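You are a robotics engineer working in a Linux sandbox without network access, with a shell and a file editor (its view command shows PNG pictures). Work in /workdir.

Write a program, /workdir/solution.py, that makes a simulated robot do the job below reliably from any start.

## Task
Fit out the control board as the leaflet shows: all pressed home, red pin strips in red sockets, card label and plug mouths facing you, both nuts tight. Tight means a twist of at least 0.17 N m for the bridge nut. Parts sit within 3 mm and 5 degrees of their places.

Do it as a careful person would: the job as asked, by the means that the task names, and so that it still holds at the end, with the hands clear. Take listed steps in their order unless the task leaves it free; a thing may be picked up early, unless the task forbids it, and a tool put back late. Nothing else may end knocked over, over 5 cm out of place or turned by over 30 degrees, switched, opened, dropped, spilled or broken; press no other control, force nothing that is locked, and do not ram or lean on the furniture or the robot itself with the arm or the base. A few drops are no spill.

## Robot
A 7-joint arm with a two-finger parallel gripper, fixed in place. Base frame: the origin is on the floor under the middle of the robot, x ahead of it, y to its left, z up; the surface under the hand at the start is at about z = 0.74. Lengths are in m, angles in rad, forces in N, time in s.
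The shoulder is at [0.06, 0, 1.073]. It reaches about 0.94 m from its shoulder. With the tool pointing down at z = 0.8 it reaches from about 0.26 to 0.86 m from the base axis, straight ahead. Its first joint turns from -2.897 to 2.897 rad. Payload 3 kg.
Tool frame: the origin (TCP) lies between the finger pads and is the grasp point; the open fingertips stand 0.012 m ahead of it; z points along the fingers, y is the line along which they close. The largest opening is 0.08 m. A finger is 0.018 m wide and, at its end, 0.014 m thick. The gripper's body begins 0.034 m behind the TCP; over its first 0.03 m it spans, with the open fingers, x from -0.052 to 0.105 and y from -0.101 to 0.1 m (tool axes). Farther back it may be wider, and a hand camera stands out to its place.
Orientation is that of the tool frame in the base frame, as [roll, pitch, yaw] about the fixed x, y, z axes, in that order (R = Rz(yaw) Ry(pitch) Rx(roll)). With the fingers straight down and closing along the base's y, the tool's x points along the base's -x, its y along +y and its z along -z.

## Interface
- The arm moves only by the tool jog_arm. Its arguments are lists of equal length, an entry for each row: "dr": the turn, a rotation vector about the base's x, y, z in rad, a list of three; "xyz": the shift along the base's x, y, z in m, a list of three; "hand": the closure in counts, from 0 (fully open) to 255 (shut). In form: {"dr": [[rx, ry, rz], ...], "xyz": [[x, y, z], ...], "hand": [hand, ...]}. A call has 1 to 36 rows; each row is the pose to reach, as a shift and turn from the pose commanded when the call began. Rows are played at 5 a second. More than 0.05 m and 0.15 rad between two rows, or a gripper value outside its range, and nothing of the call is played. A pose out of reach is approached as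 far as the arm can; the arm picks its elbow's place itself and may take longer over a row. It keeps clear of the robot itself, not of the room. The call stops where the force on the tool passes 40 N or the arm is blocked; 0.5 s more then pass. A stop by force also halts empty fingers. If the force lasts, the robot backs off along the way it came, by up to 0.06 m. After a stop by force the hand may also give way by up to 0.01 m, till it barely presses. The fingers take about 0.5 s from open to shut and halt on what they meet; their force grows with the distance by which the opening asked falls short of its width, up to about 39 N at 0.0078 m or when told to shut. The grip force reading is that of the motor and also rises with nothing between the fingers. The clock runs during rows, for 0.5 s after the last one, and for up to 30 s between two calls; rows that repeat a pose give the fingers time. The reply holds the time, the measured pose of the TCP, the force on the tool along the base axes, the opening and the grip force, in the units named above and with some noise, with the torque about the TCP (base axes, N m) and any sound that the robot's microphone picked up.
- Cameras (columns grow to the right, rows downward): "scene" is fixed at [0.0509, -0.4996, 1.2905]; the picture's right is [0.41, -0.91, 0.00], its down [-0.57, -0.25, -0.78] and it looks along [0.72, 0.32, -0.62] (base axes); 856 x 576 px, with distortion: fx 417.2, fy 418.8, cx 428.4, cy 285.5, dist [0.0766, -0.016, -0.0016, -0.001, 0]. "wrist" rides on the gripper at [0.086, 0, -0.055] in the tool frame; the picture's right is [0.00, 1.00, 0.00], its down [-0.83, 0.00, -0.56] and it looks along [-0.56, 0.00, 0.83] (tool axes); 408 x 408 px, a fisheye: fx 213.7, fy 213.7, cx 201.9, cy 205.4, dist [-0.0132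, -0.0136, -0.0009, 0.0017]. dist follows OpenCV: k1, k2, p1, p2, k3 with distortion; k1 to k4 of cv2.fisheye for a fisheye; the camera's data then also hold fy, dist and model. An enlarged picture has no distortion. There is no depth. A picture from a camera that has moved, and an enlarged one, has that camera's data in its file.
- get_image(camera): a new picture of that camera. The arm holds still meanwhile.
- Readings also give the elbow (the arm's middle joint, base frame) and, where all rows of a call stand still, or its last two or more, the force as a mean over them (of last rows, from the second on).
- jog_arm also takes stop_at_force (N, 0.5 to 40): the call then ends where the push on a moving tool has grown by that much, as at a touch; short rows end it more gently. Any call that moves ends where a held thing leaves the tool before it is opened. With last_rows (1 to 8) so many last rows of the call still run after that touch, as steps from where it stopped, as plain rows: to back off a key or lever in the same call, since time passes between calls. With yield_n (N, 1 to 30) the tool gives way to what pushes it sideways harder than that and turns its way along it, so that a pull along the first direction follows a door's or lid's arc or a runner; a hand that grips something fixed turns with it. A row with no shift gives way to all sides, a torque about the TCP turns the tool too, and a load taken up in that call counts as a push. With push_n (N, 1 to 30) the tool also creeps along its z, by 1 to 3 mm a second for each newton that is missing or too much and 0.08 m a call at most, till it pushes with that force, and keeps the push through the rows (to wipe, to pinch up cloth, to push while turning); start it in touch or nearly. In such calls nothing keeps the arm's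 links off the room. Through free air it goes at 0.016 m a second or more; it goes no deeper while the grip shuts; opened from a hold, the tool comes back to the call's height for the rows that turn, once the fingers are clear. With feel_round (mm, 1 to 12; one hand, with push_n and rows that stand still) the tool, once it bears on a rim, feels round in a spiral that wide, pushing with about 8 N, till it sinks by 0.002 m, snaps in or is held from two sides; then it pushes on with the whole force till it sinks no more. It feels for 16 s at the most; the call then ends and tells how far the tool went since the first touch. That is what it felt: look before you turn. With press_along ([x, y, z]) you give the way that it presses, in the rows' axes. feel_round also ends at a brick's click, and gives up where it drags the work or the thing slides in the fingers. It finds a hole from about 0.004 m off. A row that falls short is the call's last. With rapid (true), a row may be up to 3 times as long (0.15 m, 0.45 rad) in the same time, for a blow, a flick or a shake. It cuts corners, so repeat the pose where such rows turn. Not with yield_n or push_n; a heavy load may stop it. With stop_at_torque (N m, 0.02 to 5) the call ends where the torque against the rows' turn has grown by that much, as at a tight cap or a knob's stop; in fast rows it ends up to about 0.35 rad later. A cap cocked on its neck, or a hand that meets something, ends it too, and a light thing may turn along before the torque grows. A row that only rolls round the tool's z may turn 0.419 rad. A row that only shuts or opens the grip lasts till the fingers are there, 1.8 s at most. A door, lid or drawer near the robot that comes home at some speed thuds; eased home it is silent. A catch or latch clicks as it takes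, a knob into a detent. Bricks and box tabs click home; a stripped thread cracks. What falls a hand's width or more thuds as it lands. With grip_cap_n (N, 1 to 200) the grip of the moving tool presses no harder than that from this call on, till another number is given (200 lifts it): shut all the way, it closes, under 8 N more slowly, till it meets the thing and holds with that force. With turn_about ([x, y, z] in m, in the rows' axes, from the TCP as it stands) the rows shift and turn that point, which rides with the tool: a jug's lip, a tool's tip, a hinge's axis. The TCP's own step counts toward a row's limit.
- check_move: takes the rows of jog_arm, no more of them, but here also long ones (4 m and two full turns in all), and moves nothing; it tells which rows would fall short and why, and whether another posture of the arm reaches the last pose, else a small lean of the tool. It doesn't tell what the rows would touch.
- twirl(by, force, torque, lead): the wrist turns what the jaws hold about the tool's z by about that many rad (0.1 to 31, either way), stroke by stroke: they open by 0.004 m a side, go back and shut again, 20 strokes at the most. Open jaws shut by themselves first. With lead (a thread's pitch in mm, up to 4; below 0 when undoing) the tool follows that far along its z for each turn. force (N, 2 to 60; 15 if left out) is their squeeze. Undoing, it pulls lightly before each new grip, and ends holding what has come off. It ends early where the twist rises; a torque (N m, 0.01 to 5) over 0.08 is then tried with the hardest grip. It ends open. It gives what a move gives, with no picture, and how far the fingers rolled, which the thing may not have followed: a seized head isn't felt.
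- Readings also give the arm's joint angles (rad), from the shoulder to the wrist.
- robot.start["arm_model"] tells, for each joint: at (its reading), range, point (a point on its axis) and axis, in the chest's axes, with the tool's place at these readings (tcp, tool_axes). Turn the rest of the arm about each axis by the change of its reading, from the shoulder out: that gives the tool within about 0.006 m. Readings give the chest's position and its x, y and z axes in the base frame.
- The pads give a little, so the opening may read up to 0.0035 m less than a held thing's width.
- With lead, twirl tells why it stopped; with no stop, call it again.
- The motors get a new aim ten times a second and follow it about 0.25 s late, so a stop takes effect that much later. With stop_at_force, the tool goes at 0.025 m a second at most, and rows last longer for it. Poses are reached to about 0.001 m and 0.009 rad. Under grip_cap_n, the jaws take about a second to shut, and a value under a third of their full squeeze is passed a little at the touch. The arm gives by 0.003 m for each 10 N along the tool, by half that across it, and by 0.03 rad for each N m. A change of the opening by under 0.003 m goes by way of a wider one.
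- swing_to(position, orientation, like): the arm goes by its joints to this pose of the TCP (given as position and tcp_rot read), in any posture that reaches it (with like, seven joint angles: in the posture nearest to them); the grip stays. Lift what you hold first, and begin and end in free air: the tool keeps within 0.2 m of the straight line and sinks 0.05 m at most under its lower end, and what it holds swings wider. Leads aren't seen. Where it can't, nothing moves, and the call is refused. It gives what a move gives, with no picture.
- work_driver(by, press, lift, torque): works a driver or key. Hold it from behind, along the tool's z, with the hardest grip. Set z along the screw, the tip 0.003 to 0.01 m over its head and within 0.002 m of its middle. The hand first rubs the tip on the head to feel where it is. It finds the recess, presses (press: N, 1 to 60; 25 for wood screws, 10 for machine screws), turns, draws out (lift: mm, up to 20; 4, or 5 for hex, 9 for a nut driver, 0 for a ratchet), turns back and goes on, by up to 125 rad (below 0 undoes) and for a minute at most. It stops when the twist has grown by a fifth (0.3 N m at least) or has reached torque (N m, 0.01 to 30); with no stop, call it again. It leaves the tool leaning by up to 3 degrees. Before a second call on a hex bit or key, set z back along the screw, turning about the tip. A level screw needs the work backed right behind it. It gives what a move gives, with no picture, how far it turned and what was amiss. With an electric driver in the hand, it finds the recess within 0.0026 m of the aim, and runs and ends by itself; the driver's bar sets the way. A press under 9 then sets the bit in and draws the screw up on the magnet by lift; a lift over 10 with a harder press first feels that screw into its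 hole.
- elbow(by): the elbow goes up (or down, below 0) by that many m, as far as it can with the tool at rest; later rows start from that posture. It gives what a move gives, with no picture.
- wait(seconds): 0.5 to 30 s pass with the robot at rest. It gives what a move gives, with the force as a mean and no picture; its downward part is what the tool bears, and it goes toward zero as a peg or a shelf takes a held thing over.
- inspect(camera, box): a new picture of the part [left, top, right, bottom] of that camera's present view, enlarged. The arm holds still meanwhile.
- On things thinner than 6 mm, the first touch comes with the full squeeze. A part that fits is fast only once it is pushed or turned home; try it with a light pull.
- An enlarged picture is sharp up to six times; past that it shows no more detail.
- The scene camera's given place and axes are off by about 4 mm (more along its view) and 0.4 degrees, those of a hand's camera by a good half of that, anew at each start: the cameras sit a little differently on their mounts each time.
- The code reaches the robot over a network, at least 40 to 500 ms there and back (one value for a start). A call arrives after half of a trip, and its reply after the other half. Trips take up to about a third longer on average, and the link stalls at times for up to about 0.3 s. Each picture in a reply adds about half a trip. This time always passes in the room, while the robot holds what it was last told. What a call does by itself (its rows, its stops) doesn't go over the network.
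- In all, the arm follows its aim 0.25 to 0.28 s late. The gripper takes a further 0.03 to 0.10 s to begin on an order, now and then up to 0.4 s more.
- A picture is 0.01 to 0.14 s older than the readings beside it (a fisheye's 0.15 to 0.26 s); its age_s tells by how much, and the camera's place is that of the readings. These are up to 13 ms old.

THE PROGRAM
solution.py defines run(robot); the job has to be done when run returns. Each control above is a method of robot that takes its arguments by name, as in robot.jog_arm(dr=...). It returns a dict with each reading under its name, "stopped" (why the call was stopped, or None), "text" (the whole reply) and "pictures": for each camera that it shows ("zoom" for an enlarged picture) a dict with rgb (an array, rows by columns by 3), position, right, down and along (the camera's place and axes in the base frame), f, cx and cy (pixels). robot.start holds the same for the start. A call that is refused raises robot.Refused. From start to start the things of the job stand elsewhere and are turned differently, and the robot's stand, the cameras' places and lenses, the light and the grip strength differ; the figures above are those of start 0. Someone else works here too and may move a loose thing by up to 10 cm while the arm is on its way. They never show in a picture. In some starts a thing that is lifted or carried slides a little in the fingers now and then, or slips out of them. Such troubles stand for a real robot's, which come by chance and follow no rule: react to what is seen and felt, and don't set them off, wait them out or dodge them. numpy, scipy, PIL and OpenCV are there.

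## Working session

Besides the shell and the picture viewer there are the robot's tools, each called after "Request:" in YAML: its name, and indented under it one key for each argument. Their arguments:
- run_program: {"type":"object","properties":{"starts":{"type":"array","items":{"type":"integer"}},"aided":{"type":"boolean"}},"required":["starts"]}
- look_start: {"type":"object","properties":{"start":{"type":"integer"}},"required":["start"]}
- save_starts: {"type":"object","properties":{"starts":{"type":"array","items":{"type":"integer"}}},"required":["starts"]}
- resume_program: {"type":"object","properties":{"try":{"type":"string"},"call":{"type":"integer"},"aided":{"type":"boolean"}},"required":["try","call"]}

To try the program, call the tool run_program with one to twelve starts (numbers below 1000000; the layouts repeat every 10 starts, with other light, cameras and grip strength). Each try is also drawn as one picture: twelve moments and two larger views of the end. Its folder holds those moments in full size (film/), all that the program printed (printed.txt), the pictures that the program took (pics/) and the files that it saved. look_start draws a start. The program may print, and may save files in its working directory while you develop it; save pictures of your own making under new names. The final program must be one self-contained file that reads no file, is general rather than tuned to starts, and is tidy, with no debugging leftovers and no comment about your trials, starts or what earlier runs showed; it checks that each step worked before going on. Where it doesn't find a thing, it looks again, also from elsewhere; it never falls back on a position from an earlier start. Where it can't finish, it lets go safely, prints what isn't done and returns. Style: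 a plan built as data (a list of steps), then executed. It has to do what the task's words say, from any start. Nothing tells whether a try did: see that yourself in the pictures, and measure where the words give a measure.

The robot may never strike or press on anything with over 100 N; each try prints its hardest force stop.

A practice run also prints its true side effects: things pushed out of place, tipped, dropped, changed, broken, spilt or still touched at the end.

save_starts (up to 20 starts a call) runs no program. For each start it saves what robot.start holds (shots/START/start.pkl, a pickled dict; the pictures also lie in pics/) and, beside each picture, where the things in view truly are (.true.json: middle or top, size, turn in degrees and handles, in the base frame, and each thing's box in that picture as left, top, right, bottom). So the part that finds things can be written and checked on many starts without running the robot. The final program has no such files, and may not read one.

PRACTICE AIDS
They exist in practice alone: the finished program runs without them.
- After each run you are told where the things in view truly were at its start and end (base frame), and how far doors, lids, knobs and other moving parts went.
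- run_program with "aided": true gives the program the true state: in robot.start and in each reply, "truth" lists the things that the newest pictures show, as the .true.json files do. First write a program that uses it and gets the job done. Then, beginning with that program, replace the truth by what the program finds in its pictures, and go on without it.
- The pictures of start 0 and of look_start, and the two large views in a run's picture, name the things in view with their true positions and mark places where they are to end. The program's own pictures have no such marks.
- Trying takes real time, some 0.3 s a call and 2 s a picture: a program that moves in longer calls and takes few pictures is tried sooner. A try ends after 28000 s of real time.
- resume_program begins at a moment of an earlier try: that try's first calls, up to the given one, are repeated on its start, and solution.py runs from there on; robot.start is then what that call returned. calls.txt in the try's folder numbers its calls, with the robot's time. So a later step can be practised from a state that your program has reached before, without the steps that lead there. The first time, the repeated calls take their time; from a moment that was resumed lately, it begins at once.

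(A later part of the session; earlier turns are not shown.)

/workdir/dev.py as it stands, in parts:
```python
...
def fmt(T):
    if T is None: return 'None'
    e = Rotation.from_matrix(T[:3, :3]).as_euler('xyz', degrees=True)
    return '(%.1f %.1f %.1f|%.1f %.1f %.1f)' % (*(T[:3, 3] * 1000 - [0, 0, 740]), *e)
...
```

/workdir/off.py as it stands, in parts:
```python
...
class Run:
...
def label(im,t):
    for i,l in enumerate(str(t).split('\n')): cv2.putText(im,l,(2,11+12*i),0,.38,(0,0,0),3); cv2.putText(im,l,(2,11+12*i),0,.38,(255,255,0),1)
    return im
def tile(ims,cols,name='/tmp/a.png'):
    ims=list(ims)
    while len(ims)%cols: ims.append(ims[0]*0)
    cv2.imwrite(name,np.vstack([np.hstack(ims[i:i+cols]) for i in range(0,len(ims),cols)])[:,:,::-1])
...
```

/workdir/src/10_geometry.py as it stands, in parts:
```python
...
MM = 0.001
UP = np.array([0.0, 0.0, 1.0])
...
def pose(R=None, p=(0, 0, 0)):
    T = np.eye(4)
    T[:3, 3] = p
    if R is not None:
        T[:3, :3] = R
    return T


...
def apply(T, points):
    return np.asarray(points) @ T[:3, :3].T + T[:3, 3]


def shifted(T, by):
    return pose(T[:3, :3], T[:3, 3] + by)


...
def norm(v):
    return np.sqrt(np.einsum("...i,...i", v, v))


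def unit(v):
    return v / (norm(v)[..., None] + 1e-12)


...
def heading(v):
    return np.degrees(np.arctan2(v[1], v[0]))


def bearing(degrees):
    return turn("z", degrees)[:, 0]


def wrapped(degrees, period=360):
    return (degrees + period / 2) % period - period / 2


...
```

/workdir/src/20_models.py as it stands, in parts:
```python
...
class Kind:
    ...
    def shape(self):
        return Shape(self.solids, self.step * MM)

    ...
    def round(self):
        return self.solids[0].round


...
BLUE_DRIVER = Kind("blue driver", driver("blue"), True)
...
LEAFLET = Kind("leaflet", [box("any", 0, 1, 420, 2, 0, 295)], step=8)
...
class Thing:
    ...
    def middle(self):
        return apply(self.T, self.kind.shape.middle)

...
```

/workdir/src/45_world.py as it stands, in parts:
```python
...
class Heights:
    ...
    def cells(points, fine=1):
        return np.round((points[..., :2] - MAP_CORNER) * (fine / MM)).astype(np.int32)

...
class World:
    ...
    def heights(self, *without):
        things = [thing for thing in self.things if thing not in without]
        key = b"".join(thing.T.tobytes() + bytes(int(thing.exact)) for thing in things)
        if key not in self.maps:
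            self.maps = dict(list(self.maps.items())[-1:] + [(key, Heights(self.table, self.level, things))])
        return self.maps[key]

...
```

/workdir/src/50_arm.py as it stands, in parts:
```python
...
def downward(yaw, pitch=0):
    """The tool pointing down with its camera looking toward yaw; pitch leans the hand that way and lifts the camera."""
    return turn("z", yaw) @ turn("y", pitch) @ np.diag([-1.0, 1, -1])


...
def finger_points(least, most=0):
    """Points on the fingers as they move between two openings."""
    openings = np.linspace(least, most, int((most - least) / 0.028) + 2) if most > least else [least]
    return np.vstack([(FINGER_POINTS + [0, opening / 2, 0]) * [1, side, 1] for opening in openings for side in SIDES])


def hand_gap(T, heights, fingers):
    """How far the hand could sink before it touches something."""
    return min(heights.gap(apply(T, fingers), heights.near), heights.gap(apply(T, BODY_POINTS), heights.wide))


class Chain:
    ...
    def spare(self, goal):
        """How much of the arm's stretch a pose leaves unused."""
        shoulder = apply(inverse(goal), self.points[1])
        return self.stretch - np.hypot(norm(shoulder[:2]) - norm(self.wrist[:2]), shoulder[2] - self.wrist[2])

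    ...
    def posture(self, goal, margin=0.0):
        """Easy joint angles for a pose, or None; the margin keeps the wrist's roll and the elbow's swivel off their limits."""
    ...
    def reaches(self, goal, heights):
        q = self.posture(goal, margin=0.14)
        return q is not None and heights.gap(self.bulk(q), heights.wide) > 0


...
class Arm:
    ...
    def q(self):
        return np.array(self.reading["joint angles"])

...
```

```bash
cd /workdir; grep -H -B3 -E "passed 40|40 N|force on the tool (passed|rose|reached)|blocked" runs/031_start*/log.txt | cut -c10-230 | head -50; grep -h "   ! " runs/031_start*/log.txt | sed -E 's/^.*! //; s/row [0-9]+/row N/; s/\[.*//' | sort | uniq -c | sort -rn
```

```text
start21/log.txt-2510.8 330.8 p259 === STEP 13 memory card
start21/log.txt-2510.8 336.3 p259 MOVE socket memory card (581.7 -266.5 3.0|-3.3 0.1 -90.0) -> [642. -27.] [y y-90 p0>y-92 p-0 a324 w2.2 o14.0 c0.0]
start21/log.txt-2522.6 336.6 p260  over s32 e0.69 c0.26 l163 dinf [-0.   -0.01  0.02] TRUE plug-in relay d[ 42.5 207.3   8.1] dyaw 26 tilt 0/3 z[ 0. 30.]
start21/log.txt:2528.8 336.6 p260    ! jog_arm  stopped in row 1: the force on the tool passed its limit at 40 N (the readings are from after the stop); the commanded pose is now [1.0, 0.2, 1.8]
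start21/log.txt:2530.1 336.6 p260 TROUBLE in take stopped in row 1: the force on the tool passed its limit at 40 N (the readings are from after the stop); the commanded pose is now the measured one s32 e0.69 c0.26 l163 di

start25/log.txt-1018.2 143.4 p140  over s136 e0.95 c0.98 l144 dinf [-0.05  0.08  0.12] TRUE red fuse d[-0.3 -1.6 -0.4] dyaw -180 tilt 87/87 z[-1.  5.]
start25/log.txt-1030.3 143.4 p140  took 18.1 [-0.05  0.    0.14]
start25/log.txt-1042.8 143.4 p140   push 2  [57.0 222.5 1.3|-87.6 -0.2 -170.2] d [ 0.   0.1 -1.6] [ 0.  -0.2  1.6] 
start25/log.txt:1042.8 143.4 p140    ! jog_arm  stopped in row 1: the force on the tool passed its limit at 40 N (the readings are from after the stop); the commanded pose is now [1.1, 0.9, -0.5]
start25/log.txt:1043.7 143.4 p140 TROUBLE in release stopped in row 1: the force on the tool passed its limit at 40 N (the readings are from after the stop); the commanded pose is now the measured one s136 e0.95 c0.98 l14
start25/log.txt:1043.7 143.4 p140 TROUBLE in set_down stopped in row 1: the force on the tool passed its limit at 40 N (the readings are from after the stop); the commanded pose is now the measured one s136 e0.95 c0.98 l1

start26/log.txt- 580.4 142.3 p105  took 14.8 [ 0.34  0.   -0.22]
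start26/log.txt- 592.7 142.4 p105 swing [ 0.02 -0.   -0.02 -0.    0.   -0.    0.  ]
start26/log.txt- 601.3 142.4 p105   push 2  [-167.0 -287.8 -1.4|-0.0 0.1 -13.6] d [-0.2  0.2 -3.2] [-0.2  0.2  1.1] 
start26/log.txt: 601.3 142.4 p105    ! jog_arm  stopped in row 1: the force on the tool passed its limit at 40 N (the readings are from after the stop); the commanded pose is now [0.9, -0.3, -0.2]
start26/log.txt: 602.4 142.4 p105 TROUBLE in release stopped in row 1: the force on the tool passed its limit at 40 N (the readings are from after the stop); the commanded pose is now the measured one s174 e0.83 c0.93 l31
start26/log.txt: 602.4 142.4 p105 TROUBLE in set_down stopped in row 1: the force on the tool passed its limit at 40 N (the readings are from after the stop); the commanded pose is now the measured one s174 e0.83 c0.93 l3

start26/log.txt- 945.5 174.1 p145 swing [ 0.65 -0.   -0.64 -0.    0.    0.01 -0.  ]
start26/log.txt- 948.1 174.1 p145 travel (374.4 -329.4 42.8|-180.0 -0.6 -172.3) err 1.1 [ 0.46  0.04 -0.37 -0.01  0.5   0.03 -0.37]
start26/log.txt- 954.2 174.2 p145   push 2  [-175.7 -288.4 1.6|87.1 0.2 94.3] d [ 0.1  0.1 -2.4] [-0.   0.   1.3] 
start26/log.txt: 954.2 174.2 p145    ! jog_arm  stopped in row 1: the force on the tool passed its limit at 40 N (the readings are from after the stop); the commanded pose is now [0.5, 1.3, 1.9]
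start26/log.txt: 955.4 174.2 p145 TROUBLE in release stopped in row 1: the force on the tool passed its limit at 40 N (the readings are from after the stop); the commanded pose is now the measured one s131 e0.93 c0.96 l14
start26/log.txt: 955.4 174.2 p145 TROUBLE in set_down stopped in row 1: the force on the tool passed its limit at 40 N (the readings are from after the stop); the commanded pose is now the measured one s131 e0.93 c0.96 l1

start26/log.txt-1625.1 260.8 p235  over s107 e0.93 c0.94 l110 dinf [0.1  0.13 0.16] TRUE yellow fuse d[ 1.  -0.9 -0.5] dyaw -180 tilt 87/86 z[-1.  5.]
start26/log.txt-1637.3 260.9 p235  took 18.4 [ 0.11  0.   -0.51]
start26/log.txt-1650.0 260.9 p235   push 2  [-157.8 -289.1 1.9|-87.6 -0.0 82.2] d [ 0.1 -0.1 -1.4] [-0.   0.2  2. ] 
start26/log.txt:1650.0 260.9 p235    ! jog_arm  stopped in row 1: the force on the tool passed its limit at 40 N (the readings are from after the stop); the commanded pose is now [0.7, 0.1, 0.7]
start26/log.txt:1651.2 260.9 p235 TROUBLE in release stopped in row 1: the force on the tool passed its limit at 40 N (the readings are from after the stop); the commanded pose is now the measured one s107 e0.93 c0.94 l11
start26/log.txt:1651.2 260.9 p235 TROUBLE in set_down stopped in row 1: the force on the tool passed its limit at 40 N (the readings are from after the stop); the commanded pose is now the measured one s107 e0.93 c0.94 l1
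    116 jog_arm snap  
     50 jog_arm  stopped in row N: the force on the tool changed by as much as was asked; the commanded pose now lies on the row's line, as far alo 
     28 jog_arm  stopped in row N: the force on the tool changed by as much as was asked; the commanded pose now lies on the row's line, as far al 
      5 jog_arm snap stopped in row N: it sank and bears again, or is held from two sides; the commanded pose is now the measured one 
      5 jog_arm  stopped in row N: the force on the tool passed its limit at 40 N (the readings are from after the stop); the commanded pose is now 
      4 jog_arm thud stopped in row N: the held thing left the tool; the commanded pose is now the measured one 
      2 jog_arm  stopped in row N: the held thing left the tool; the commanded pose is now the measured one 
      1 jog_arm thud  
```

```bash
cd /workdir; cat /tmp/far.py; grep -n -E "MOVE|TROUBLE|STEP| over| took" runs/031_start24/log.txt | cut -c1-200 | head -40; python /tmp/p1.py 0 4 6 | grep -v MOVE
```

```text
exec(open('/workdir/off.py').read())
r=Run('031_start24'); k=next(i for i,s in enumerate(r.snaps) if s['tag']=='move' and s['clock']>630); W=r.use(k); ch=r.chain
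print(ch.lo,ch.hi,ch.stretch,W.table)
t=next(t for t in W.loose if t.kind is BLUE_DRIVER); print(fmt(t.T)); H=W.heights(t)
az=heading(t.middle-ch.points[0]); print(az)
for z in (0.016,0.022):
  for yaw0,pitches in ((0,(-25,-30,-35,-38)),(180,(35,40,45,50,54))):
    for p in pitches:
        row=[]
        for dy in (-60,-45,-35,-25,-10,0,10,25,35,45,60):
            R=downward(az+yaw0+dy,p); best=None
            for m in (0.14,0):
              b=0
              for rr in np.arange(0.90,0.82,-0.002):
                T=pose(R,np.r_[(ch.points[0]+rr*bearing(az))[:2],W.level+z])
                if ch.spare(T)>0 and ch.posture(T,m) is not None: b=rr; break
              row.append('%3.0f'%(b*1000)+('/' if m else ''))
        print(z,yaw0,p,'gap %.0f'%(hand_gap(T,H,finger_points(0.03))*1000),' '.join(a+b for a,b in zip(row[::2],row[1::2])))
1:   0.0   1.0 p0 === STEP 0 blue driver
43: 300.0  93.7 p94 MOVE table blue driver (735.3 231.2 4.1|0.3 -0.1 52.9) -> [390. 310.] [x y-37 p0>y-7 p-0 a125 w14.0 o30.3 c2.2]
44: 318.1  94.0 p95  over s235 e0.93 c1.00 l357 dinf [0.08 0.08 0.07] TRUE blue stepper d d[-0.3  0.2 -0.1] dyaw 0 tilt 0/0 z[ 4. 26.]
45: 330.1  94.0 p95  took 13.1 [-0.75  0.    0.43]
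48: 353.5  96.5 p97 MOVE socket blue driver (389.3 310.1 0.3|0.3 -0.1 82.9) -> [724. 126.] [y y83 p-0>y-90 p-0 a93 w11.9 o25.4 c0.6]
49: 362.6  96.7 p98  over s192 e0.96 c0.97 l255 dinf [0.04 0.02 0.04] TRUE blue stepper d d[-0.1  0.3 -0.3] dyaw 0 tilt 0/0 z[ 0. 22.]
50: 374.6  96.8 p98  took 10.8 [ 0.79  0.   -0.33]
63: 416.9  97.4 p100 === STEP 1 blue driver
64: 416.9  98.1 p100 MOVE table blue driver (702.5 535.5 0.2|-0.1 0.3 60.7) -> [390. 310.] [y y61 p-15>y1 p-15 a84 w12.5 o25.4 c3.0]
66: 430.7  98.3 p101  over s192 e0.95 c0.98 l257 dinf [ 0.03 -0.12  0.25] TRUE blue stepper d d[ 0.1  0.7 -0.1] dyaw 0 tilt 0/0 z[ 0. 22.]
67: 442.7  98.4 p101  took 11.3 [0.29 0.   0.26]
73: 470.0 100.8 p103 MOVE socket blue driver (389.6 309.9 0.5|-0.1 0.1 0.5) -> [724.  96.] [y y1 p0>y-90 p-0 a93 w11.9 o25.4 c0.6]
74: 475.6 101.0 p104  over s187 e0.93 c1.00 l254 dinf [ 0.12 -0.16 -0.16] TRUE blue stepper d d[-0.6  0.1 -0.4] dyaw -1 tilt 0/0 z[ 0. 22.]
75: 487.6 101.0 p104  took 11.2 [ 0.28  0.   -1.3 ]
87: 524.6 101.7 p106 === STEP 2 blue driver
88: 524.6 102.5 p106 MOVE table blue driver (820.3 323.3 0.4|0.5 0.3 -41.5) -> [390. 310.] [y y-42 p-27>y18 p-27 a69 w12.5 o25.4 c3.8]
89: 532.0 102.8 p107  over s130 e0.80 c0.92 l255 dinf [ 0.12  0.12 -0.06] TRUE blue stepper d d[-0.1 -0.3 -0.3] dyaw -0 tilt 0/1 z[ 0. 22.]
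90: 544.2 102.8 p107  took 11.5 [-0.15  0.   -0.01]
97: 580.4 105.0 p109 MOVE socket blue driver (390.2 310.4 -0.2|0.1 0.3 18.5) -> [725.  66.] [y y19 p0>y-90 p-0 a110 w12.5 o25.4 c0.0]
98: 586.0 105.2 p110  over s186 e0.96 c0.94 l254 dinf [-0.09  0.05  0.41] TRUE blue stepper d d[-0.3 -0.3  0.3] dyaw -1 tilt 0/0 z[ 0. 22.]
99: 597.7 105.3 p110  took 11.0 [0.34 0.   0.32]
112: 637.7 106.0 p112 === STEP 3 blue driver
113: 637.7 121.5 p112 MOVE table blue driver (866.7 355.0 -0.0|-0.0 -0.0 33.2) -> [390. 310.] [x y153 p49>y-0 p49 a770 w20.5 o70.6 c10.6]
114: 667.5 121.8 p113  over s223 e0.94 c0.87 l355 dinf [ 0.9   0.15 -1.14] TRUE blue stepper d d[ 0.2 -0.2  0.1] dyaw -0 tilt 0/0 z[ 0. 22.]
116: 676.8 121.9 p113 TROUBLE in take the grip on the blue driver failed s223 e0.94 c0.87 l355 dinf
192:1457.7 335.6 p393 === STEP 4 gold driver
199:1502.2 357.1 p417 MOVE socket gold driver (536.6 110.6 0.3|-0.0 -0.0 139.2) -> [725.   6.] [y y139 p-0>y-90 p-0 a110 w12.5 o25.4 c0.0]
200:1531.6 357.4 p418  over s164 e0.96 c0.76 l256 dinf [-0.1  -0.05  0.09] TRUE gold stepper d d[ 0.7  0.1 -0.2] dyaw 1 tilt 0/0 z[ 0. 22.]
201:1543.5 357.5 p418  took 11.2 [0.87 0.   0.61]
214:1588.0 358.0 p420 === STEP 5 gold driver
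215:1588.0 358.2 p420 MOVE socket gold driver (687.5 296.1 4.6|-0.0 -0.0 -142.3) -> [725. -24.] [y y-142 p-0>y-90 p-0 a110 w12.5 o25.4 c0.0]
217:1608.4 358.5 p421  over s150 e0.93 c0.72 l255 dinf [-0.07  0.07  0.09] TRUE gold stepper d d[ 0.5 -0.2 -0.5] dyaw -1 tilt 0/0 z[ 4. 26.]
218:1620.5 358.5 p421  took 11.4 [ 0.25  0.   -0.05]
231:1664.8 359.1 p423 === STEP 6 red fuse
232:1664.8 374.0 p423 MOVE table red fuse (722.3 -90.8 1.3|-87.1 0.5 -83.7) -> [390. 301.] [z y-85 p-1>y0 p-1 a306 w18.8 o61.1 c6.6]
234:1688.6 374.2 p424  over s28 e0.93 c0.94 l39 dinf [-0.22 -0.04  0.33] TRUE red fuse d[-0.6 -0.8 -0.2] dyaw 180 tilt 87/87 z[-1.  5.]
235:1700.7 374.2 p424  took 11.4 [-0.04  0.    1.09]
242:1728.6 380.6 p426 MOVE holder red fuse (388.6 299.3 2.0|87.9 -0.1 -179.8) -> [724. 333.] [x y90 p52>y0 p-36 a16 w19.1 o29.1 c8.0]
244:1745.6 380.8 p427  over s145 e0.98 c1.00 l138 dinf [ 0.15 -0.35 -0.02] TRUE red fuse d[-0.5 -0.5 -0.7] dyaw -0 tilt 87/88 z[-1.  5.]
245:1757.3 380.8 p427  took 17.1 [-0.48  0.    0.13]
0
   18s
   blue f:tab[x p-7>-3 a38 c3.5] hol[x p51>-36 a18 c8.1] 2s
   yellow:drag[21. 21.] tab[x p-13>-12 a34 c3.7] hol[x p51>-36 a18 c8.1] 3s
4
   17s
   blue d:tab[x p51>51 a783 c10.3 skew0 side18] 4s
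   red fu:tab[z p-3>-3 a284 c7.8 skew0 side25] hol[x p51>-36 a16 c7.9] 6s
   blue f:tab[x p2>0 a49 c2.8] hol[x p51>-36 a16 c7.9] 2s
6
   19s
   red fu:tab[x p-0>-0 a50 c2.8] hol[x p51>-36 a16 c7.9] 1s
   blue f:drag[21.  0.] tab[x p1>-0 a49 c2.8] hol[x p51>-36 a16 c7.9] 3s
   yellow:tab[x p-0>0 a49 c4.4] hol[x p51>-36 a16 c7.9] 2s
```

```bash
cd /workdir; cat > /tmp/g1.py <<'E'
exec(open('/workdir/off.py').read())
ims=[]
for name in ('030_start24','030_start20','030_start26'):
    r=Run(name); W=r.world; H=W.heights()
    m=np.clip((H.map-W.level)*1000,0,300); im=cv2.applyColorMap((255*np.sqrt(m/300)).astype(np.uint8),cv2.COLORMAP_TURBO)[:,:,::-1]
    a=H.cells(np.array([.6,.1])); im=im[a[0]:a[0]+450,a[1]:a[1]+500][::-1,::-1].copy()
    ims.append(label(im,name)); print(name,np.round(W.table*1000).tolist(),fmt(W.fixtures[LEAFLET].T),np.round(r.chain.points[0]*1000), [ (t.kind.name,fmt(t.T)) for t in W.loose if norm(t.middle[:2])>.86])
tile(ims,3)
E
python /tmp/g1.py; python /tmp/calls.py 031_start24 667 680 "blue step" 0.3 | cut -c1-250
```

```text
030_start24 [[234.0, -636.0], [234.0, 726.0], [1023.0, 726.0], [1023.0, -636.0]] (799.7 68.7 7.0|-28.7 -0.0 -88.1) [  60.    0. 1073.] [('blue driver', '(702.7 535.7 -0.2|-0.1 0.3 60.7)'), ('blue driver', '(820.5 323.4 0.3|0.6 0.3 -41.6)'), ('blue driver', '(866.9 355.1 0.1|-0.0 0.0 33.1)')]
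030_start20 [[237.0, -687.0], [237.0, 678.0], [1026.0, 678.0], [1026.0, -687.0]] (803.2 23.9 7.1|-28.7 -0.0 -92.4) [  60.    0. 1073.] [('blue driver', '(881.1 336.2 0.4|0.0 -0.0 77.5)'), ('gold driver', '(865.3 286.4 0.4|0.1 -0.2 -120.3)'), ('plug', '(850.6 -255.1 0.3|-1.2 0.0 131.1)'), ('blue fuse', '(742.6 -470.3 3.0|-96.4 -1.9 78.6)')]
030_start26 [[237.0, -681.0], [237.0, 678.0], [1020.0, 678.0], [1020.0, -681.0]] (807.1 13.7 6.9|-28.7 -0.0 -89.3) [  60.   -0. 1073.] [('blue driver', '(829.8 311.7 0.1|-0.0 -0.0 130.8)'), ('nut', '(824.4 -324.0 0.0|0.0 -0.0 92.8)')]
333 667.5 jog_a n16 d[ 239.3 102.9 -119.5] r0 h30 -> [849.6 339.5 48.9] [-173 -49 -32] F[0.04, -0.19, -0.53] o70.7 g0 |[725. 126. 25.] y-90 t1 |[867. 355. 11.] y33 t0 |[725. 96. 25.] y-90 t1
335 669.6 jog_a n4 d[0. 0. 0.] r0 h30 -> [849.6 339.4 49. ] [-173 -49 -32] F[-0.18, 0.07, 0.19] o70.7 g0 |[725. 126. 25.] y-90 t1 |[867. 355. 11.] y33 t0 |[725. 96. 25.] y-90 t1
336 673.3 jog_a n15 d[ 1.3 0.4 -30.3] r0 h30 stop_a=4 -> [851.1 340.1 19.3] [-173 -49 -32] F[-0.09, -0.03, -0.05] o70.7 g0 |[725. 126. 25.] y-90 t1 |[867. 355. 11.] y33 t0 |[725. 96. 25.] y-90 t1
337 675.1 jog_a n3 d[0. 0. 0.] r0 h255 -> [851.1 340.2 19.7] [-173 -49 -32] F[0.04, -0.04, 0.22] o0.0 g25 thud |[725. 126. 25.] y-90 t1 |[987. 239. 10.] y96 t111 |[725. 96. 25.] y-90 t1
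338 676.8 jog_a n3 d[0. 0. 0.] r0 h30 -> [851.1 340.2 19.7] [-173 -49 -32] F[0.03, -0.07, -0.05] o70.9 g0 |[725. 126. 25.] y-90 t1 |[987. 239. 10.] y96 t111 |[725. 96. 25.] y-90 t1
339 678.2 jog_a n3 d[0. 0. 0.] r0 h30 -> [851.1 340.2 19.7] [-173 -49 -32] F[0.09, 0.07, -0.05] o70.9 g0 |[725. 126. 25.] y-90 t1 |[987. 239. 10.] y96 t111 |[725. 96. 25.] y-90 t1
```

View /tmp/a.png

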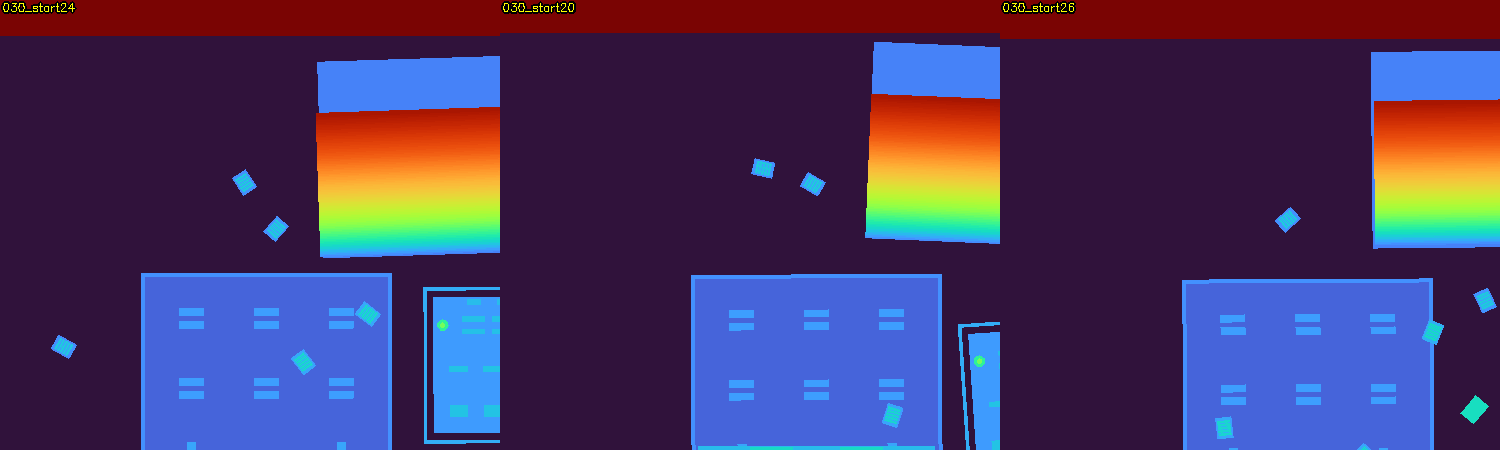

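```bash
cd /workdir; cat > /tmp/g2.py <<'E'
exec(open('/workdir/off.py').read())
for name in ('030_start24','030_start20'):
    r=Run(name); W=r.world; ch=r.chain
    far=sorted([t for t in W.loose if t.kind in (BLUE_DRIVER,)],key=lambda t:-norm(t.middle[:2]-[.06,0]))
    t=far[0]; W.loose=[x for x in W.loose if x is t or x.kind is not BLUE_DRIVER]
    H=W.heights(t); print(name,fmt(t.T)); cloud=apply(t.T,t.kind.shape.cloud); az=heading(t.middle-ch.points[0])
    tips=finger_points(0.079)
    for pitch in (-35,-30,-25,0,25,35,42,46,50,53):
        row=[]
        for yaw in range(0,360,4):
            R=downward(yaw,pitch); out=R[:,1]*np.sign(R[:,1]@bearing(az)); ok=None
            for ahead in (0,3,6,9):
                lean=unit(R[:,2]*[1,1,0]) if pitch else np.zeros(3)
                p=t.middle+out*(((cloud-t.middle)@out).max()+2*MM-0.0395)-ahead*MM*lean
                T=pose(R,p); T=shifted(T,(1.5*MM-hand_gap(T,H,tips))*UP)
                if T[2,3]<W.level+0.022 and ch.spare(T)>0 and ch.reaches(T,H): ok=ahead; break
            if ok is not None: row.append('%d:a%d/%.0f°/z%.0f'%(yaw,ok,wrapped(heading(out)-az),(T[2,3]-W.level)*1000))
        print(pitch,*row)
E
python /tmp/g2.py
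```

```text
030_start24 (866.9 355.1 0.1|-0.0 0.0 33.1)
-35
-30
-25
0
25
35
42
46
50
53
030_start20 (881.1 336.2 0.4|0.0 -0.0 77.5)
-35 24:a9/-88°/z21
-30
-25
0
25
35 204:a9/-88°/z21
42 160:a6/48°/z17 164:a9/52°/z21
46 156:a9/44°/z17 160:a0/48°/z19 164:a9/52°/z19
50 156:a6/44°/z16 160:a0/48°/z17 164:a6/52°/z20
53 156:a6/44°/z17 160:a0/48°/z17 164:a3/52°/z20
```

```bash
cd /workdir; cat > /tmp/g2.py <<'E'
exec(open('/workdir/off.py').read())
for name in ('030_start24',):
    r=Run(name); W=r.world; ch=r.chain; print(ch.lo,ch.hi,ch.stretch, r.snap['start']['arm_model']['range'])
    far=sorted([t for t in W.loose if t.kind in (BLUE_DRIVER,)],key=lambda t:-norm(t.middle[:2]-[.06,0]))
    t=far[0]; W.loose=[x for x in W.loose if x is t or x.kind is not BLUE_DRIVER]
    H=W.heights(t); print(name,fmt(t.T)); cloud=apply(t.T,t.kind.shape.cloud); az=heading(t.middle-ch.points[0])
    tips=finger_points(0.079)
    for pitch,yaws in ((46,range(135,180,5)),(52,range(135,180,5)),(52,range(230,275,5)),(-35,range(-40,10,5)),(-35,range(40,90,5))):
        for yaw in yaws:
            R=downward(yaw,pitch); out=R[:,1]*np.sign(R[:,1]@bearing(az)); row=[]
            for ahead in (0,5,9):
                lean=unit(R[:,2]*[1,1,0]) if pitch else np.zeros(3)
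                p=t.middle+out*(((cloud-t.middle)@out).max()+2*MM-0.0395)-ahead*MM*lean
                T=pose(R,np.r_[p[:2],W.level+.017]); q=ch.posture(T,0)
                row.append('a%d sp%.0f gap%.0f %s'%(ahead,ch.spare(T)*1000,hand_gap(T,H,tips)*1000,None if q is None else (np.round(q[[2,5,6]],2),ch.reaches(T,H))))
            print(pitch,yaw,*row,sep=' | ')
E
python /tmp/g2.py
```

```text
[-2.76234 -1.62788 -2.76234  0.65    -2.76234 -0.47596 -3.54774] [2.76234 1.62788 2.76234 2.93687 2.76234 3.02414 1.97694] 0.716352713387918 [[-2.86234, 2.86234], [-1.72788, 1.72788], [-2.86234, 2.86234], [0.10472, 3.03687], [-2.86234, 2.86234], [-0.57596, 3.12414], [-3.64774, 2.07694]]
030_start24 (866.9 355.1 0.1|-0.0 0.0 33.1)
46 | 135 | a0 sp-32 gap2 None | a5 sp-31 gap2 None | a9 sp-30 gap2 None
46 | 140 | a0 sp-23 gap2 None | a5 sp-21 gap2 None | a9 sp-20 gap-0 None
46 | 145 | a0 sp-14 gap-72 None | a5 sp-12 gap2 None | a9 sp-11 gap-0 None
46 | 150 | a0 sp-7 gap-87 None | a5 sp-5 gap-42 None | a9 sp-3 gap-13 None
46 | 155 | a0 sp-1 gap-99 None | a5 sp2 gap-87 (array([-0.11,  0.72, -1.59]), np.True_) | a9 sp4 gap-81 (array([-0.08,  0.72, -1.57]), np.True_)
46 | 160 | a0 sp4 gap-111 (array([-0.08,  0.64, -1.65]), np.True_) | a5 sp7 gap-102 (array([-0.08,  0.62, -1.61]), np.True_) | a9 sp10 gap-96 (array([-0.08,  0.61, -1.59]), np.True_)
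46 | 165 | a0 sp7 gap-126 (array([-0.08,  0.54, -1.69]), np.True_) | a5 sp11 gap-117 (array([-0.09,  0.53, -1.65]), np.True_) | a9 sp14 gap-108 (array([-0.09,  0.52, -1.62]), np.True_)
46 | 170 | a0 sp10 gap-136 (array([-0.09,  0.45, -1.75]), np.True_) | a5 sp14 gap-126 (array([-0.09,  0.43, -1.71]), np.True_) | a9 sp17 gap-120 (array([-0.1 ,  0.43, -1.68]), np.True_)
46 | 175 | a0 sp11 gap-150 (array([-0.1 ,  0.36, -1.83]), np.True_) | a5 sp16 gap-138 (array([-0.1 ,  0.35, -1.79]), np.True_) | a9 sp19 gap-132 (array([-0.11,  0.34, -1.75]), np.True_)
52 | 135 | a0 sp-32 gap2 None | a5 sp-31 gap-3 None | a9 sp-30 gap-3 None
52 | 140 | a0 sp-22 gap2 None | a5 sp-21 gap-3 None | a9 sp-19 gap-8 None
52 | 145 | a0 sp-13 gap-71 None | a5 sp-11 gap-3 None | a9 sp-10 gap-8 None
52 | 150 | a0 sp-5 gap-86 None | a5 sp-3 gap-16 None | a9 sp-1 gap-8 None
52 | 155 | a0 sp1 gap-98 None | a5 sp4 gap-89 (array([-0.09,  0.73, -1.44]), np.True_) | a9 sp6 gap-80 (array([-0.09,  0.72, -1.42]), np.True_)
52 | 160 | a0 sp7 gap-111 (array([-0.09,  0.63, -1.47]), np.True_) | a5 sp10 gap-101 (array([-0.09,  0.62, -1.44]), np.True_) | a9 sp12 gap-95 (array([-0.09,  0.61, -1.41]), np.True_)
52 | 165 | a0 sp10 gap-124 (array([-0.1 ,  0.53, -1.48]), np.True_) | a5 sp14 gap-115 (array([-0.1 ,  0.52, -1.45]), np.True_) | a9 sp17 gap-106 (array([-0.1 ,  0.52, -1.42]), np.True_)
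52 | 170 | a0 sp13 gap-135 (array([-0.1 ,  0.43, -1.51]), np.True_) | a5 sp17 gap-126 (array([-0.11,  0.43, -1.47]), np.True_) | a9 sp20 gap-118 (array([-0.11,  0.42, -1.44]), np.True_)
52 | 175 | a0 sp14 gap-148 (array([-0.12,  0.34, -1.56]), np.True_) | a5 sp18 gap-137 (array([-0.13,  0.33, -1.52]), np.True_) | a9 sp21 gap-130 (array([-0.13,  0.32, -1.48]), np.True_)
52 | 230 | a0 sp15 gap-192 (array([0.11, 0.29, 1.59]), np.True_) | a5 sp19 gap-185 (array([0.11, 0.29, 1.53]), np.True_) | a9 sp22 gap-181 (array([0.11, 0.29, 1.49]), np.True_)
52 | 235 | a0 sp14 gap-204 (array([0.1 , 0.38, 1.53]), np.True_) | a5 sp18 gap-199 (array([0.1 , 0.38, 1.48]), np.True_) | a9 sp22 gap-195 (array([0.1 , 0.38, 1.45]), np.True_)
52 | 240 | a0 sp13 gap-216 (array([0.1 , 0.48, 1.49]), np.True_) | a5 sp16 gap-211 (array([0.1 , 0.47, 1.45]), np.True_) | a9 sp19 gap-207 (array([0.1 , 0.47, 1.42]), np.True_)
52 | 245 | a0 sp9 gap-228 (array([0.09, 0.57, 1.47]), np.True_) | a5 sp13 gap-225 (array([0.1 , 0.57, 1.44]), np.True_) | a9 sp15 gap-222 (array([0.1 , 0.56, 1.41]), np.True_)
52 | 250 | a0 sp4 gap-229 (array([0.09, 0.68, 1.47]), np.True_) | a5 sp8 gap-237 (array([0.09, 0.67, 1.43]), np.True_) | a9 sp10 gap-234 (array([0.09, 0.66, 1.41]), np.True_)
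52 | 255 | a0 sp-2 gap-234 None | a5 sp1 gap-238 None | a9 sp3 gap-238 (array([0.09, 0.78, 1.43]), np.False_)
52 | 260 | a0 sp-9 gap-232 None | a5 sp-7 gap-237 None | a9 sp-5 gap-237 None
52 | 265 | a0 sp-18 gap-228 None | a5 sp-16 gap-232 None | a9 sp-15 gap-232 None
52 | 270 | a0 sp-28 gap-223 None | a5 sp-27 gap-228 None | a9 sp-26 gap-228 None
-35 | -40 | a0 sp-26 gap-8 None | a5 sp-24 gap-5 None | a9 sp-23 gap-10 None
-35 | -35 | a0 sp-20 gap-40 None | a5 sp-18 gap-10 None | a9 sp-16 gap-10 None
-35 | -30 | a0 sp-14 gap-84 None | a5 sp-12 gap-43 None | a9 sp-9 gap-16 None
-35 | -25 | a0 sp-9 gap-102 None | a5 sp-6 gap-90 None | a9 sp-4 gap-84 None
-35 | -20 | a0 sp-5 gap-114 None | a5 sp-2 gap-105 None | a9 sp1 gap-96 (array([-0.08,  0.7 ,  1.23]), np.True_)
-35 | -15 | a0 sp-2 gap-126 None | a5 sp2 gap-117 (array([-0.06,  0.64,  1.13]), np.True_) | a9 sp5 gap-108 (array([-0.06,  0.62,  1.16]), np.True_)
-35 | -10 | a0 sp1 gap-138 (array([-0.08,  0.58,  1.  ]), np.True_) | a5 sp4 gap-129 (array([-0.06,  0.56,  1.04]), np.True_) | a9 sp8 gap-121 (array([-0.06,  0.54,  1.06]), np.True_)
-35 | -5 | a0 sp2 gap-150 (array([-0.05,  0.52,  0.89]), np.True_) | a5 sp6 gap-141 (array([-0.06,  0.49,  0.93]), np.True_) | a9 sp10 gap-132 (array([-0.06,  0.47,  0.95]), np.True_)
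-35 | 0 | a0 sp3 gap-161 (array([-0.05,  0.47,  0.76]), np.True_) | a5 sp7 gap-153 (array([-0.05,  0.43,  0.8 ]), np.True_) | a9 sp11 gap-144 (array([-0.06,  0.41,  0.82]), np.True_)
-35 | 5 | a0 sp3 gap-173 (array([-0.04,  0.42,  0.61]), np.True_) | a5 sp8 gap-164 (array([-0.05,  0.39,  0.64]), np.True_) | a9 sp11 gap-156 (array([-0.05,  0.36,  0.66]), np.True_)
-35 | 40 | a0 sp3 gap-169 (array([ 0.04,  0.4 , -0.53]), np.True_) | a5 sp8 gap-160 (array([ 0.05,  0.36, -0.55]), np.True_) | a9 sp12 gap-159 (array([ 0.05,  0.34, -0.57]), np.True_)
-35 | 45 | a0 sp4 gap-176 (array([ 0.05,  0.43, -0.69]), np.True_) | a5 sp8 gap-172 (array([ 0.05,  0.4 , -0.72]), np.True_) | a9 sp12 gap-169 (array([ 0.06,  0.38, -0.74]), np.True_)
-35 | 50 | a0 sp3 gap-186 (array([ 0.05,  0.48, -0.84]), np.True_) | a5 sp8 gap-182 (array([ 0.06,  0.45, -0.87]), np.True_) | a9 sp11 gap-181 (array([ 0.06,  0.43, -0.89]), np.True_)
-35 | 55 | a0 sp2 gap-198 (array([ 0.05,  0.55, -0.96]), np.True_) | a5 sp6 gap-194 (array([ 0.06,  0.52, -0.99]), np.True_) | a9 sp10 gap-191 (array([ 0.06,  0.5 , -1.01]), np.True_)
-35 | 60 | a0 sp0 gap-208 (array([ 0.1 ,  0.6 , -1.05]), np.True_) | a5 sp4 gap-205 (array([ 0.06,  0.59, -1.09]), np.True_) | a9 sp7 gap-203 (array([ 0.06,  0.57, -1.12]), np.True_)
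-35 | 65 | a0 sp-3 gap-211 None | a5 sp1 gap-217 (array([ 0.08,  0.67, -1.17]), np.True_) | a9 sp3 gap-214 (array([ 0.06,  0.66, -1.2 ]), np.True_)
-35 | 70 | a0 sp-7 gap-214 None | a5 sp-4 gap-217 None | a9 sp-1 gap-223 None
-35 | 75 | a0 sp-11 gap-207 None | a5 sp-9 gap-219 None | a9 sp-6 gap-225 None
-35 | 80 | a0 sp-17 gap-204 None | a5 sp-15 gap-210 None | a9 sp-13 gap-216 None
-35 | 85 | a0 sp-23 gap-198 None | a5 sp-21 gap-204 None | a9 sp-20 gap-210 None
```

```bash
cd /workdir; cat t_jam.py; ls -d runs/02[2-7]*; ls -la runs/027_start3 runs/020_start3; for d in runs/027_start3 runs/027_start43; do echo "## $d"; cut -c1-200 $d/log.txt | head -70; done
```

```text
def run(robot):
    import os
    V = int(os.getcwd().split('start')[-1].split('/')[0]) // 10 if 'start' in os.getcwd() else -1
    print(os.getcwd(), V)
    if V < 0: V = int(abs(hash(robot.start['pictures']['scene']['rgb'].tobytes()))) % 5
    arm = Arm(robot, World()); G = pose(downward(48.3), (0.7378, 0.3011, 0.769))
    arm.asked = 0.0256
    arm.travel(shifted(G, 0.06 * UP)); arm.play(arm.plumb(shifted(G, 0.03 * UP)) + [shifted(G, 0.03 * UP)]); w0 = -arm.force[2]; m0 = np.array(arm.reading['moment'])
    arm.play(arm.plumb(G, slow_end=0.01), stop_at_force=4); arm.open_to(0)
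    def note(tag):
        r = arm.reading
        log(tag, 'z %.1f' % ((arm.T[2, 3] - G[2, 3]) * 1000), 'w %.2f' % (-arm.force[2] - w0), np.round(r.get('mean force', r['ft_force']), 1)[:2], 'm(tool)', np.round((np.array(r['moment']) - m0) @ G[:3, :3], 2), 'o %.1f' % (arm.opening * 1000))
    def pic(): arm.close_view(G[:3, 3] - 0.015 * UP, 0.035)
    def goto(T, **o):
        n = int(max(degrees_apart(arm.aim, T) / 2, norm((arm.aim - T)[:3, 3]) / 0.003)) + 1
        st = arm.jog([blend(arm.aim, T, (k + 1) / n) for k in range(n)] + [T] * 3, **o)
        return st
    def test(T):
        goto(shifted(T, 0.010 * UP)); note(' lifted'); pic()
        free = -arm.force[2] - w0 < 0.6
        if free: raise Trouble('free')
        goto(T)
    try:
        note('closed'); pic(); test(G)
        tip = G[:3, 3] - 0.02 * UP
        def rot(axis, a): return turned(G, rotmat(np.radians(a) * G[:3, axis]), tip)
        G0 = G
        for k in range(6):
            arm.open_to(arm.opening + 2 * MM); arm.push(4, 8); arm.open_to(0); G = shifted(G0, (arm.T[2, 3] - G0[2, 3]) * UP); tip = G[:3, 3] - 0.02 * UP
            amp = 20 if V == 2 else min(14 + 4 * k, 21)
            turns = [(0, amp), (0, -amp)] + ([(1, 20), (1, -20)] if V == 4 else [])
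            poses = sum(([turned(G, rotmat(np.radians(a) * G[:3, ax]), tip), G] for ax, a in turns), [])
            rows = sum((straight(A, B, 2 * MM) + [B] for A, B in zip([arm.aim] + poses, poses)), [])
            o = dict(push_n=(4, 0, 8, 0, 4)[V], press_along=[0, 0, -1]) if V in (0, 2, 4) else {}
            st = ''
            for part in (rows[:len(rows) // 2], rows[len(rows) // 2:]) if V == 4 else (rows,): st = arm.jog(part, **o)
            if V == 3 and k > 0:
                for a in (30, -30):
                    st2 = goto(turned(shifted(G, 2 * MM * UP), turn('z', a), tip), stop_at_torque=0.12); log('  twist', a, '%.0f' % degrees_apart(arm.T, G), str(st2)[:40]); goto(shifted(G, 2 * MM * UP))
            dz = (G - G0)[2, 3] * 1000
            goto(shifted(G, 0.014 * UP)); note('round %d dz %.1f %s' % (k, dz, st or '')); pic()
            if -arm.force[2] - w0 < 0.6: raise Trouble('free')
            arm.jog(arm.plumb(G, slow_end=0.02), stop_at_force=4)
    except Trouble as t: log('END', t); print(V, t)
    if -arm.force[2] - w0 < 0.6 and arm.T[2, 3] > G[2, 3] + 0.005: goto(shifted(pose(G[:3, :3], arm.aim[:3, 3]), 0.02 * UP))
    else: goto(G); arm.open_to(0.025); arm.rise(0.03)
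    pic()
runs/022_start13
runs/023_start3
runs/024_start13
runs/024_start23
runs/024_start3
runs/024_start33
runs/024_start43
runs/025_start13
runs/025_start23
runs/025_start3
runs/025_start33
runs/025_start43
runs/026_start13
runs/026_start23
runs/026_start3
runs/026_start33
runs/026_start43
runs/027_start13
runs/027_start23
runs/027_start3
runs/027_start33
runs/027_start43
runs/020_start3:
total 15684
drwxr-xr-x  2 agent agent     4096 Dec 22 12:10 .
drwxr-xr-x 97 agent agent     4096 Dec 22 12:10 ..
-rw-r--r--  1 agent agent     2966 Jan  1  1970 calls.txt
-rw-r--r--  1 agent agent  1445875 Jan  1  1970 film.png
-rw-r--r--  1 agent agent     4799 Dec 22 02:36 log.txt
-rw-r--r--  1 agent agent       13 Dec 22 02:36 printed.txt
-rw-r--r--  1 agent agent    81280 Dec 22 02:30 solution.py
-rw-r--r--  1 agent agent 14494197 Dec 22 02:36 views.pkl
-rw-r--r--  1 agent agent     8206 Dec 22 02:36 worlds.pkl

runs/027_start3:
total 2964
drwxr-xr-x  2 agent agent    4096 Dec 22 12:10 .
drwxr-xr-x 97 agent agent    4096 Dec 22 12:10 ..
-rw-r--r--  1 agent agent     968 Jan  1  1970 calls.txt
-rw-r--r--  1 agent agent 1242718 Jan  1  1970 film.png
-rw-r--r--  1 agent agent     824 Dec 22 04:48 log.txt
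-rw-r--r--  1 agent agent      34 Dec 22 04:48 printed.txt
-rw-r--r--  1 agent agent  118541 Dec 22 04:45 solution.py
-rw-r--r--  1 agent agent 1648663 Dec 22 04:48 views.pkl
## runs/027_start3
   9.4   1.5 p0 swing [ 0.01 -0.   -0.01 -0.   -0.    0.01  0.01]
  18.4   1.5 p0 closed z -0.9 w -0.01 [-0.3  0.5] m(tool) [ 0.03 -0.04  0.05] o 11.5
  20.9   1.5 p1  lifted z 9.7 w 2.66 [-0.3  0.3] m(tool) [ 0.14 -0.05  0.02] o 11.5
  35.2   1.6 p2 round 0 dz -0.9  z 13.0 w 2.32 [-0.3 -0. ] m(tool) [ 0.16 -0.03  0.  ] o 11.7
  50.2   1.7 p3 round 1 dz -0.6  z 12.7 w 2.48 [-0.5 -0.3] m(tool) [ 0.12 -0.04 -0.01] o 11.3
  65.2   1.7 p4 round 2 dz -0.5  z 12.5 w 1.89 [-0.3  0. ] m(tool) [ 0.06 -0.05 -0.05] o 11.2
  80.1   1.8 p5 round 3 dz 0.8  z 12.3 w 1.61 [ 0.1 -0.3] m(tool) [ 0.04 -0.03 -0.08] o 11.4
  94.9   1.9 p6 round 4 dz -0.1  z 13.0 w 1.88 [-0.2  0.4] m(tool) [-0.04 -0.08  0.03] o 13.9
 109.8   1.9 p7 round 5 dz -12.4  z 13.0 w 0.21 [ 0.2 -0. ] m(tool) [ 0.01 -0.02 -0.05] o 14.3
 109.8   2.0 p8 END free
## runs/027_start43
  14.8   1.4 p0 closed z -0.4 w -0.52 [0.2 0.3] m(tool) [ 0.02 -0.06  0.07] o 11.5
  17.7   1.4 p1  lifted z 9.9 w 2.45 [-0.2  0.7] m(tool) [ 0.16 -0.08  0.08] o 11.4
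  35.3   1.5 p2 round 0 dz -0.8  z 13.1 w 2.18 [-0.1  0.1] m(tool) [ 0.14 -0.01 -0.02] o 11.7
  53.7   1.6 p3 round 1 dz -4.3  z 13.4 w 1.86 [-0.2  0.2] m(tool) [0.03 0.01 0.01] o 14.4
  72.4   1.7 p4 round 2 dz -4.5  z 14.5 w 2.26 [0.2 0.4] m(tool) [ 0.14 -0.01  0.06] o 11.8
  91.1   1.8 p5 round 3 dz -0.2  z 14.0 w 2.15 [0.3 0.1] m(tool) [ 0.06  0.01 -0.01] o 11.4
 110.1   1.8 p6 round 4 dz -1.4  z 12.1 w 1.48 [-0.3 -0. ] m(tool) [-0.05 -0.01 -0.03] o 14.1
 128.8   1.9 p7 round 5 dz -4.4  z 13.5 w 1.82 [-0.6 -0.2] m(tool) [-0.03 -0.   -0.04] o 14.1
```

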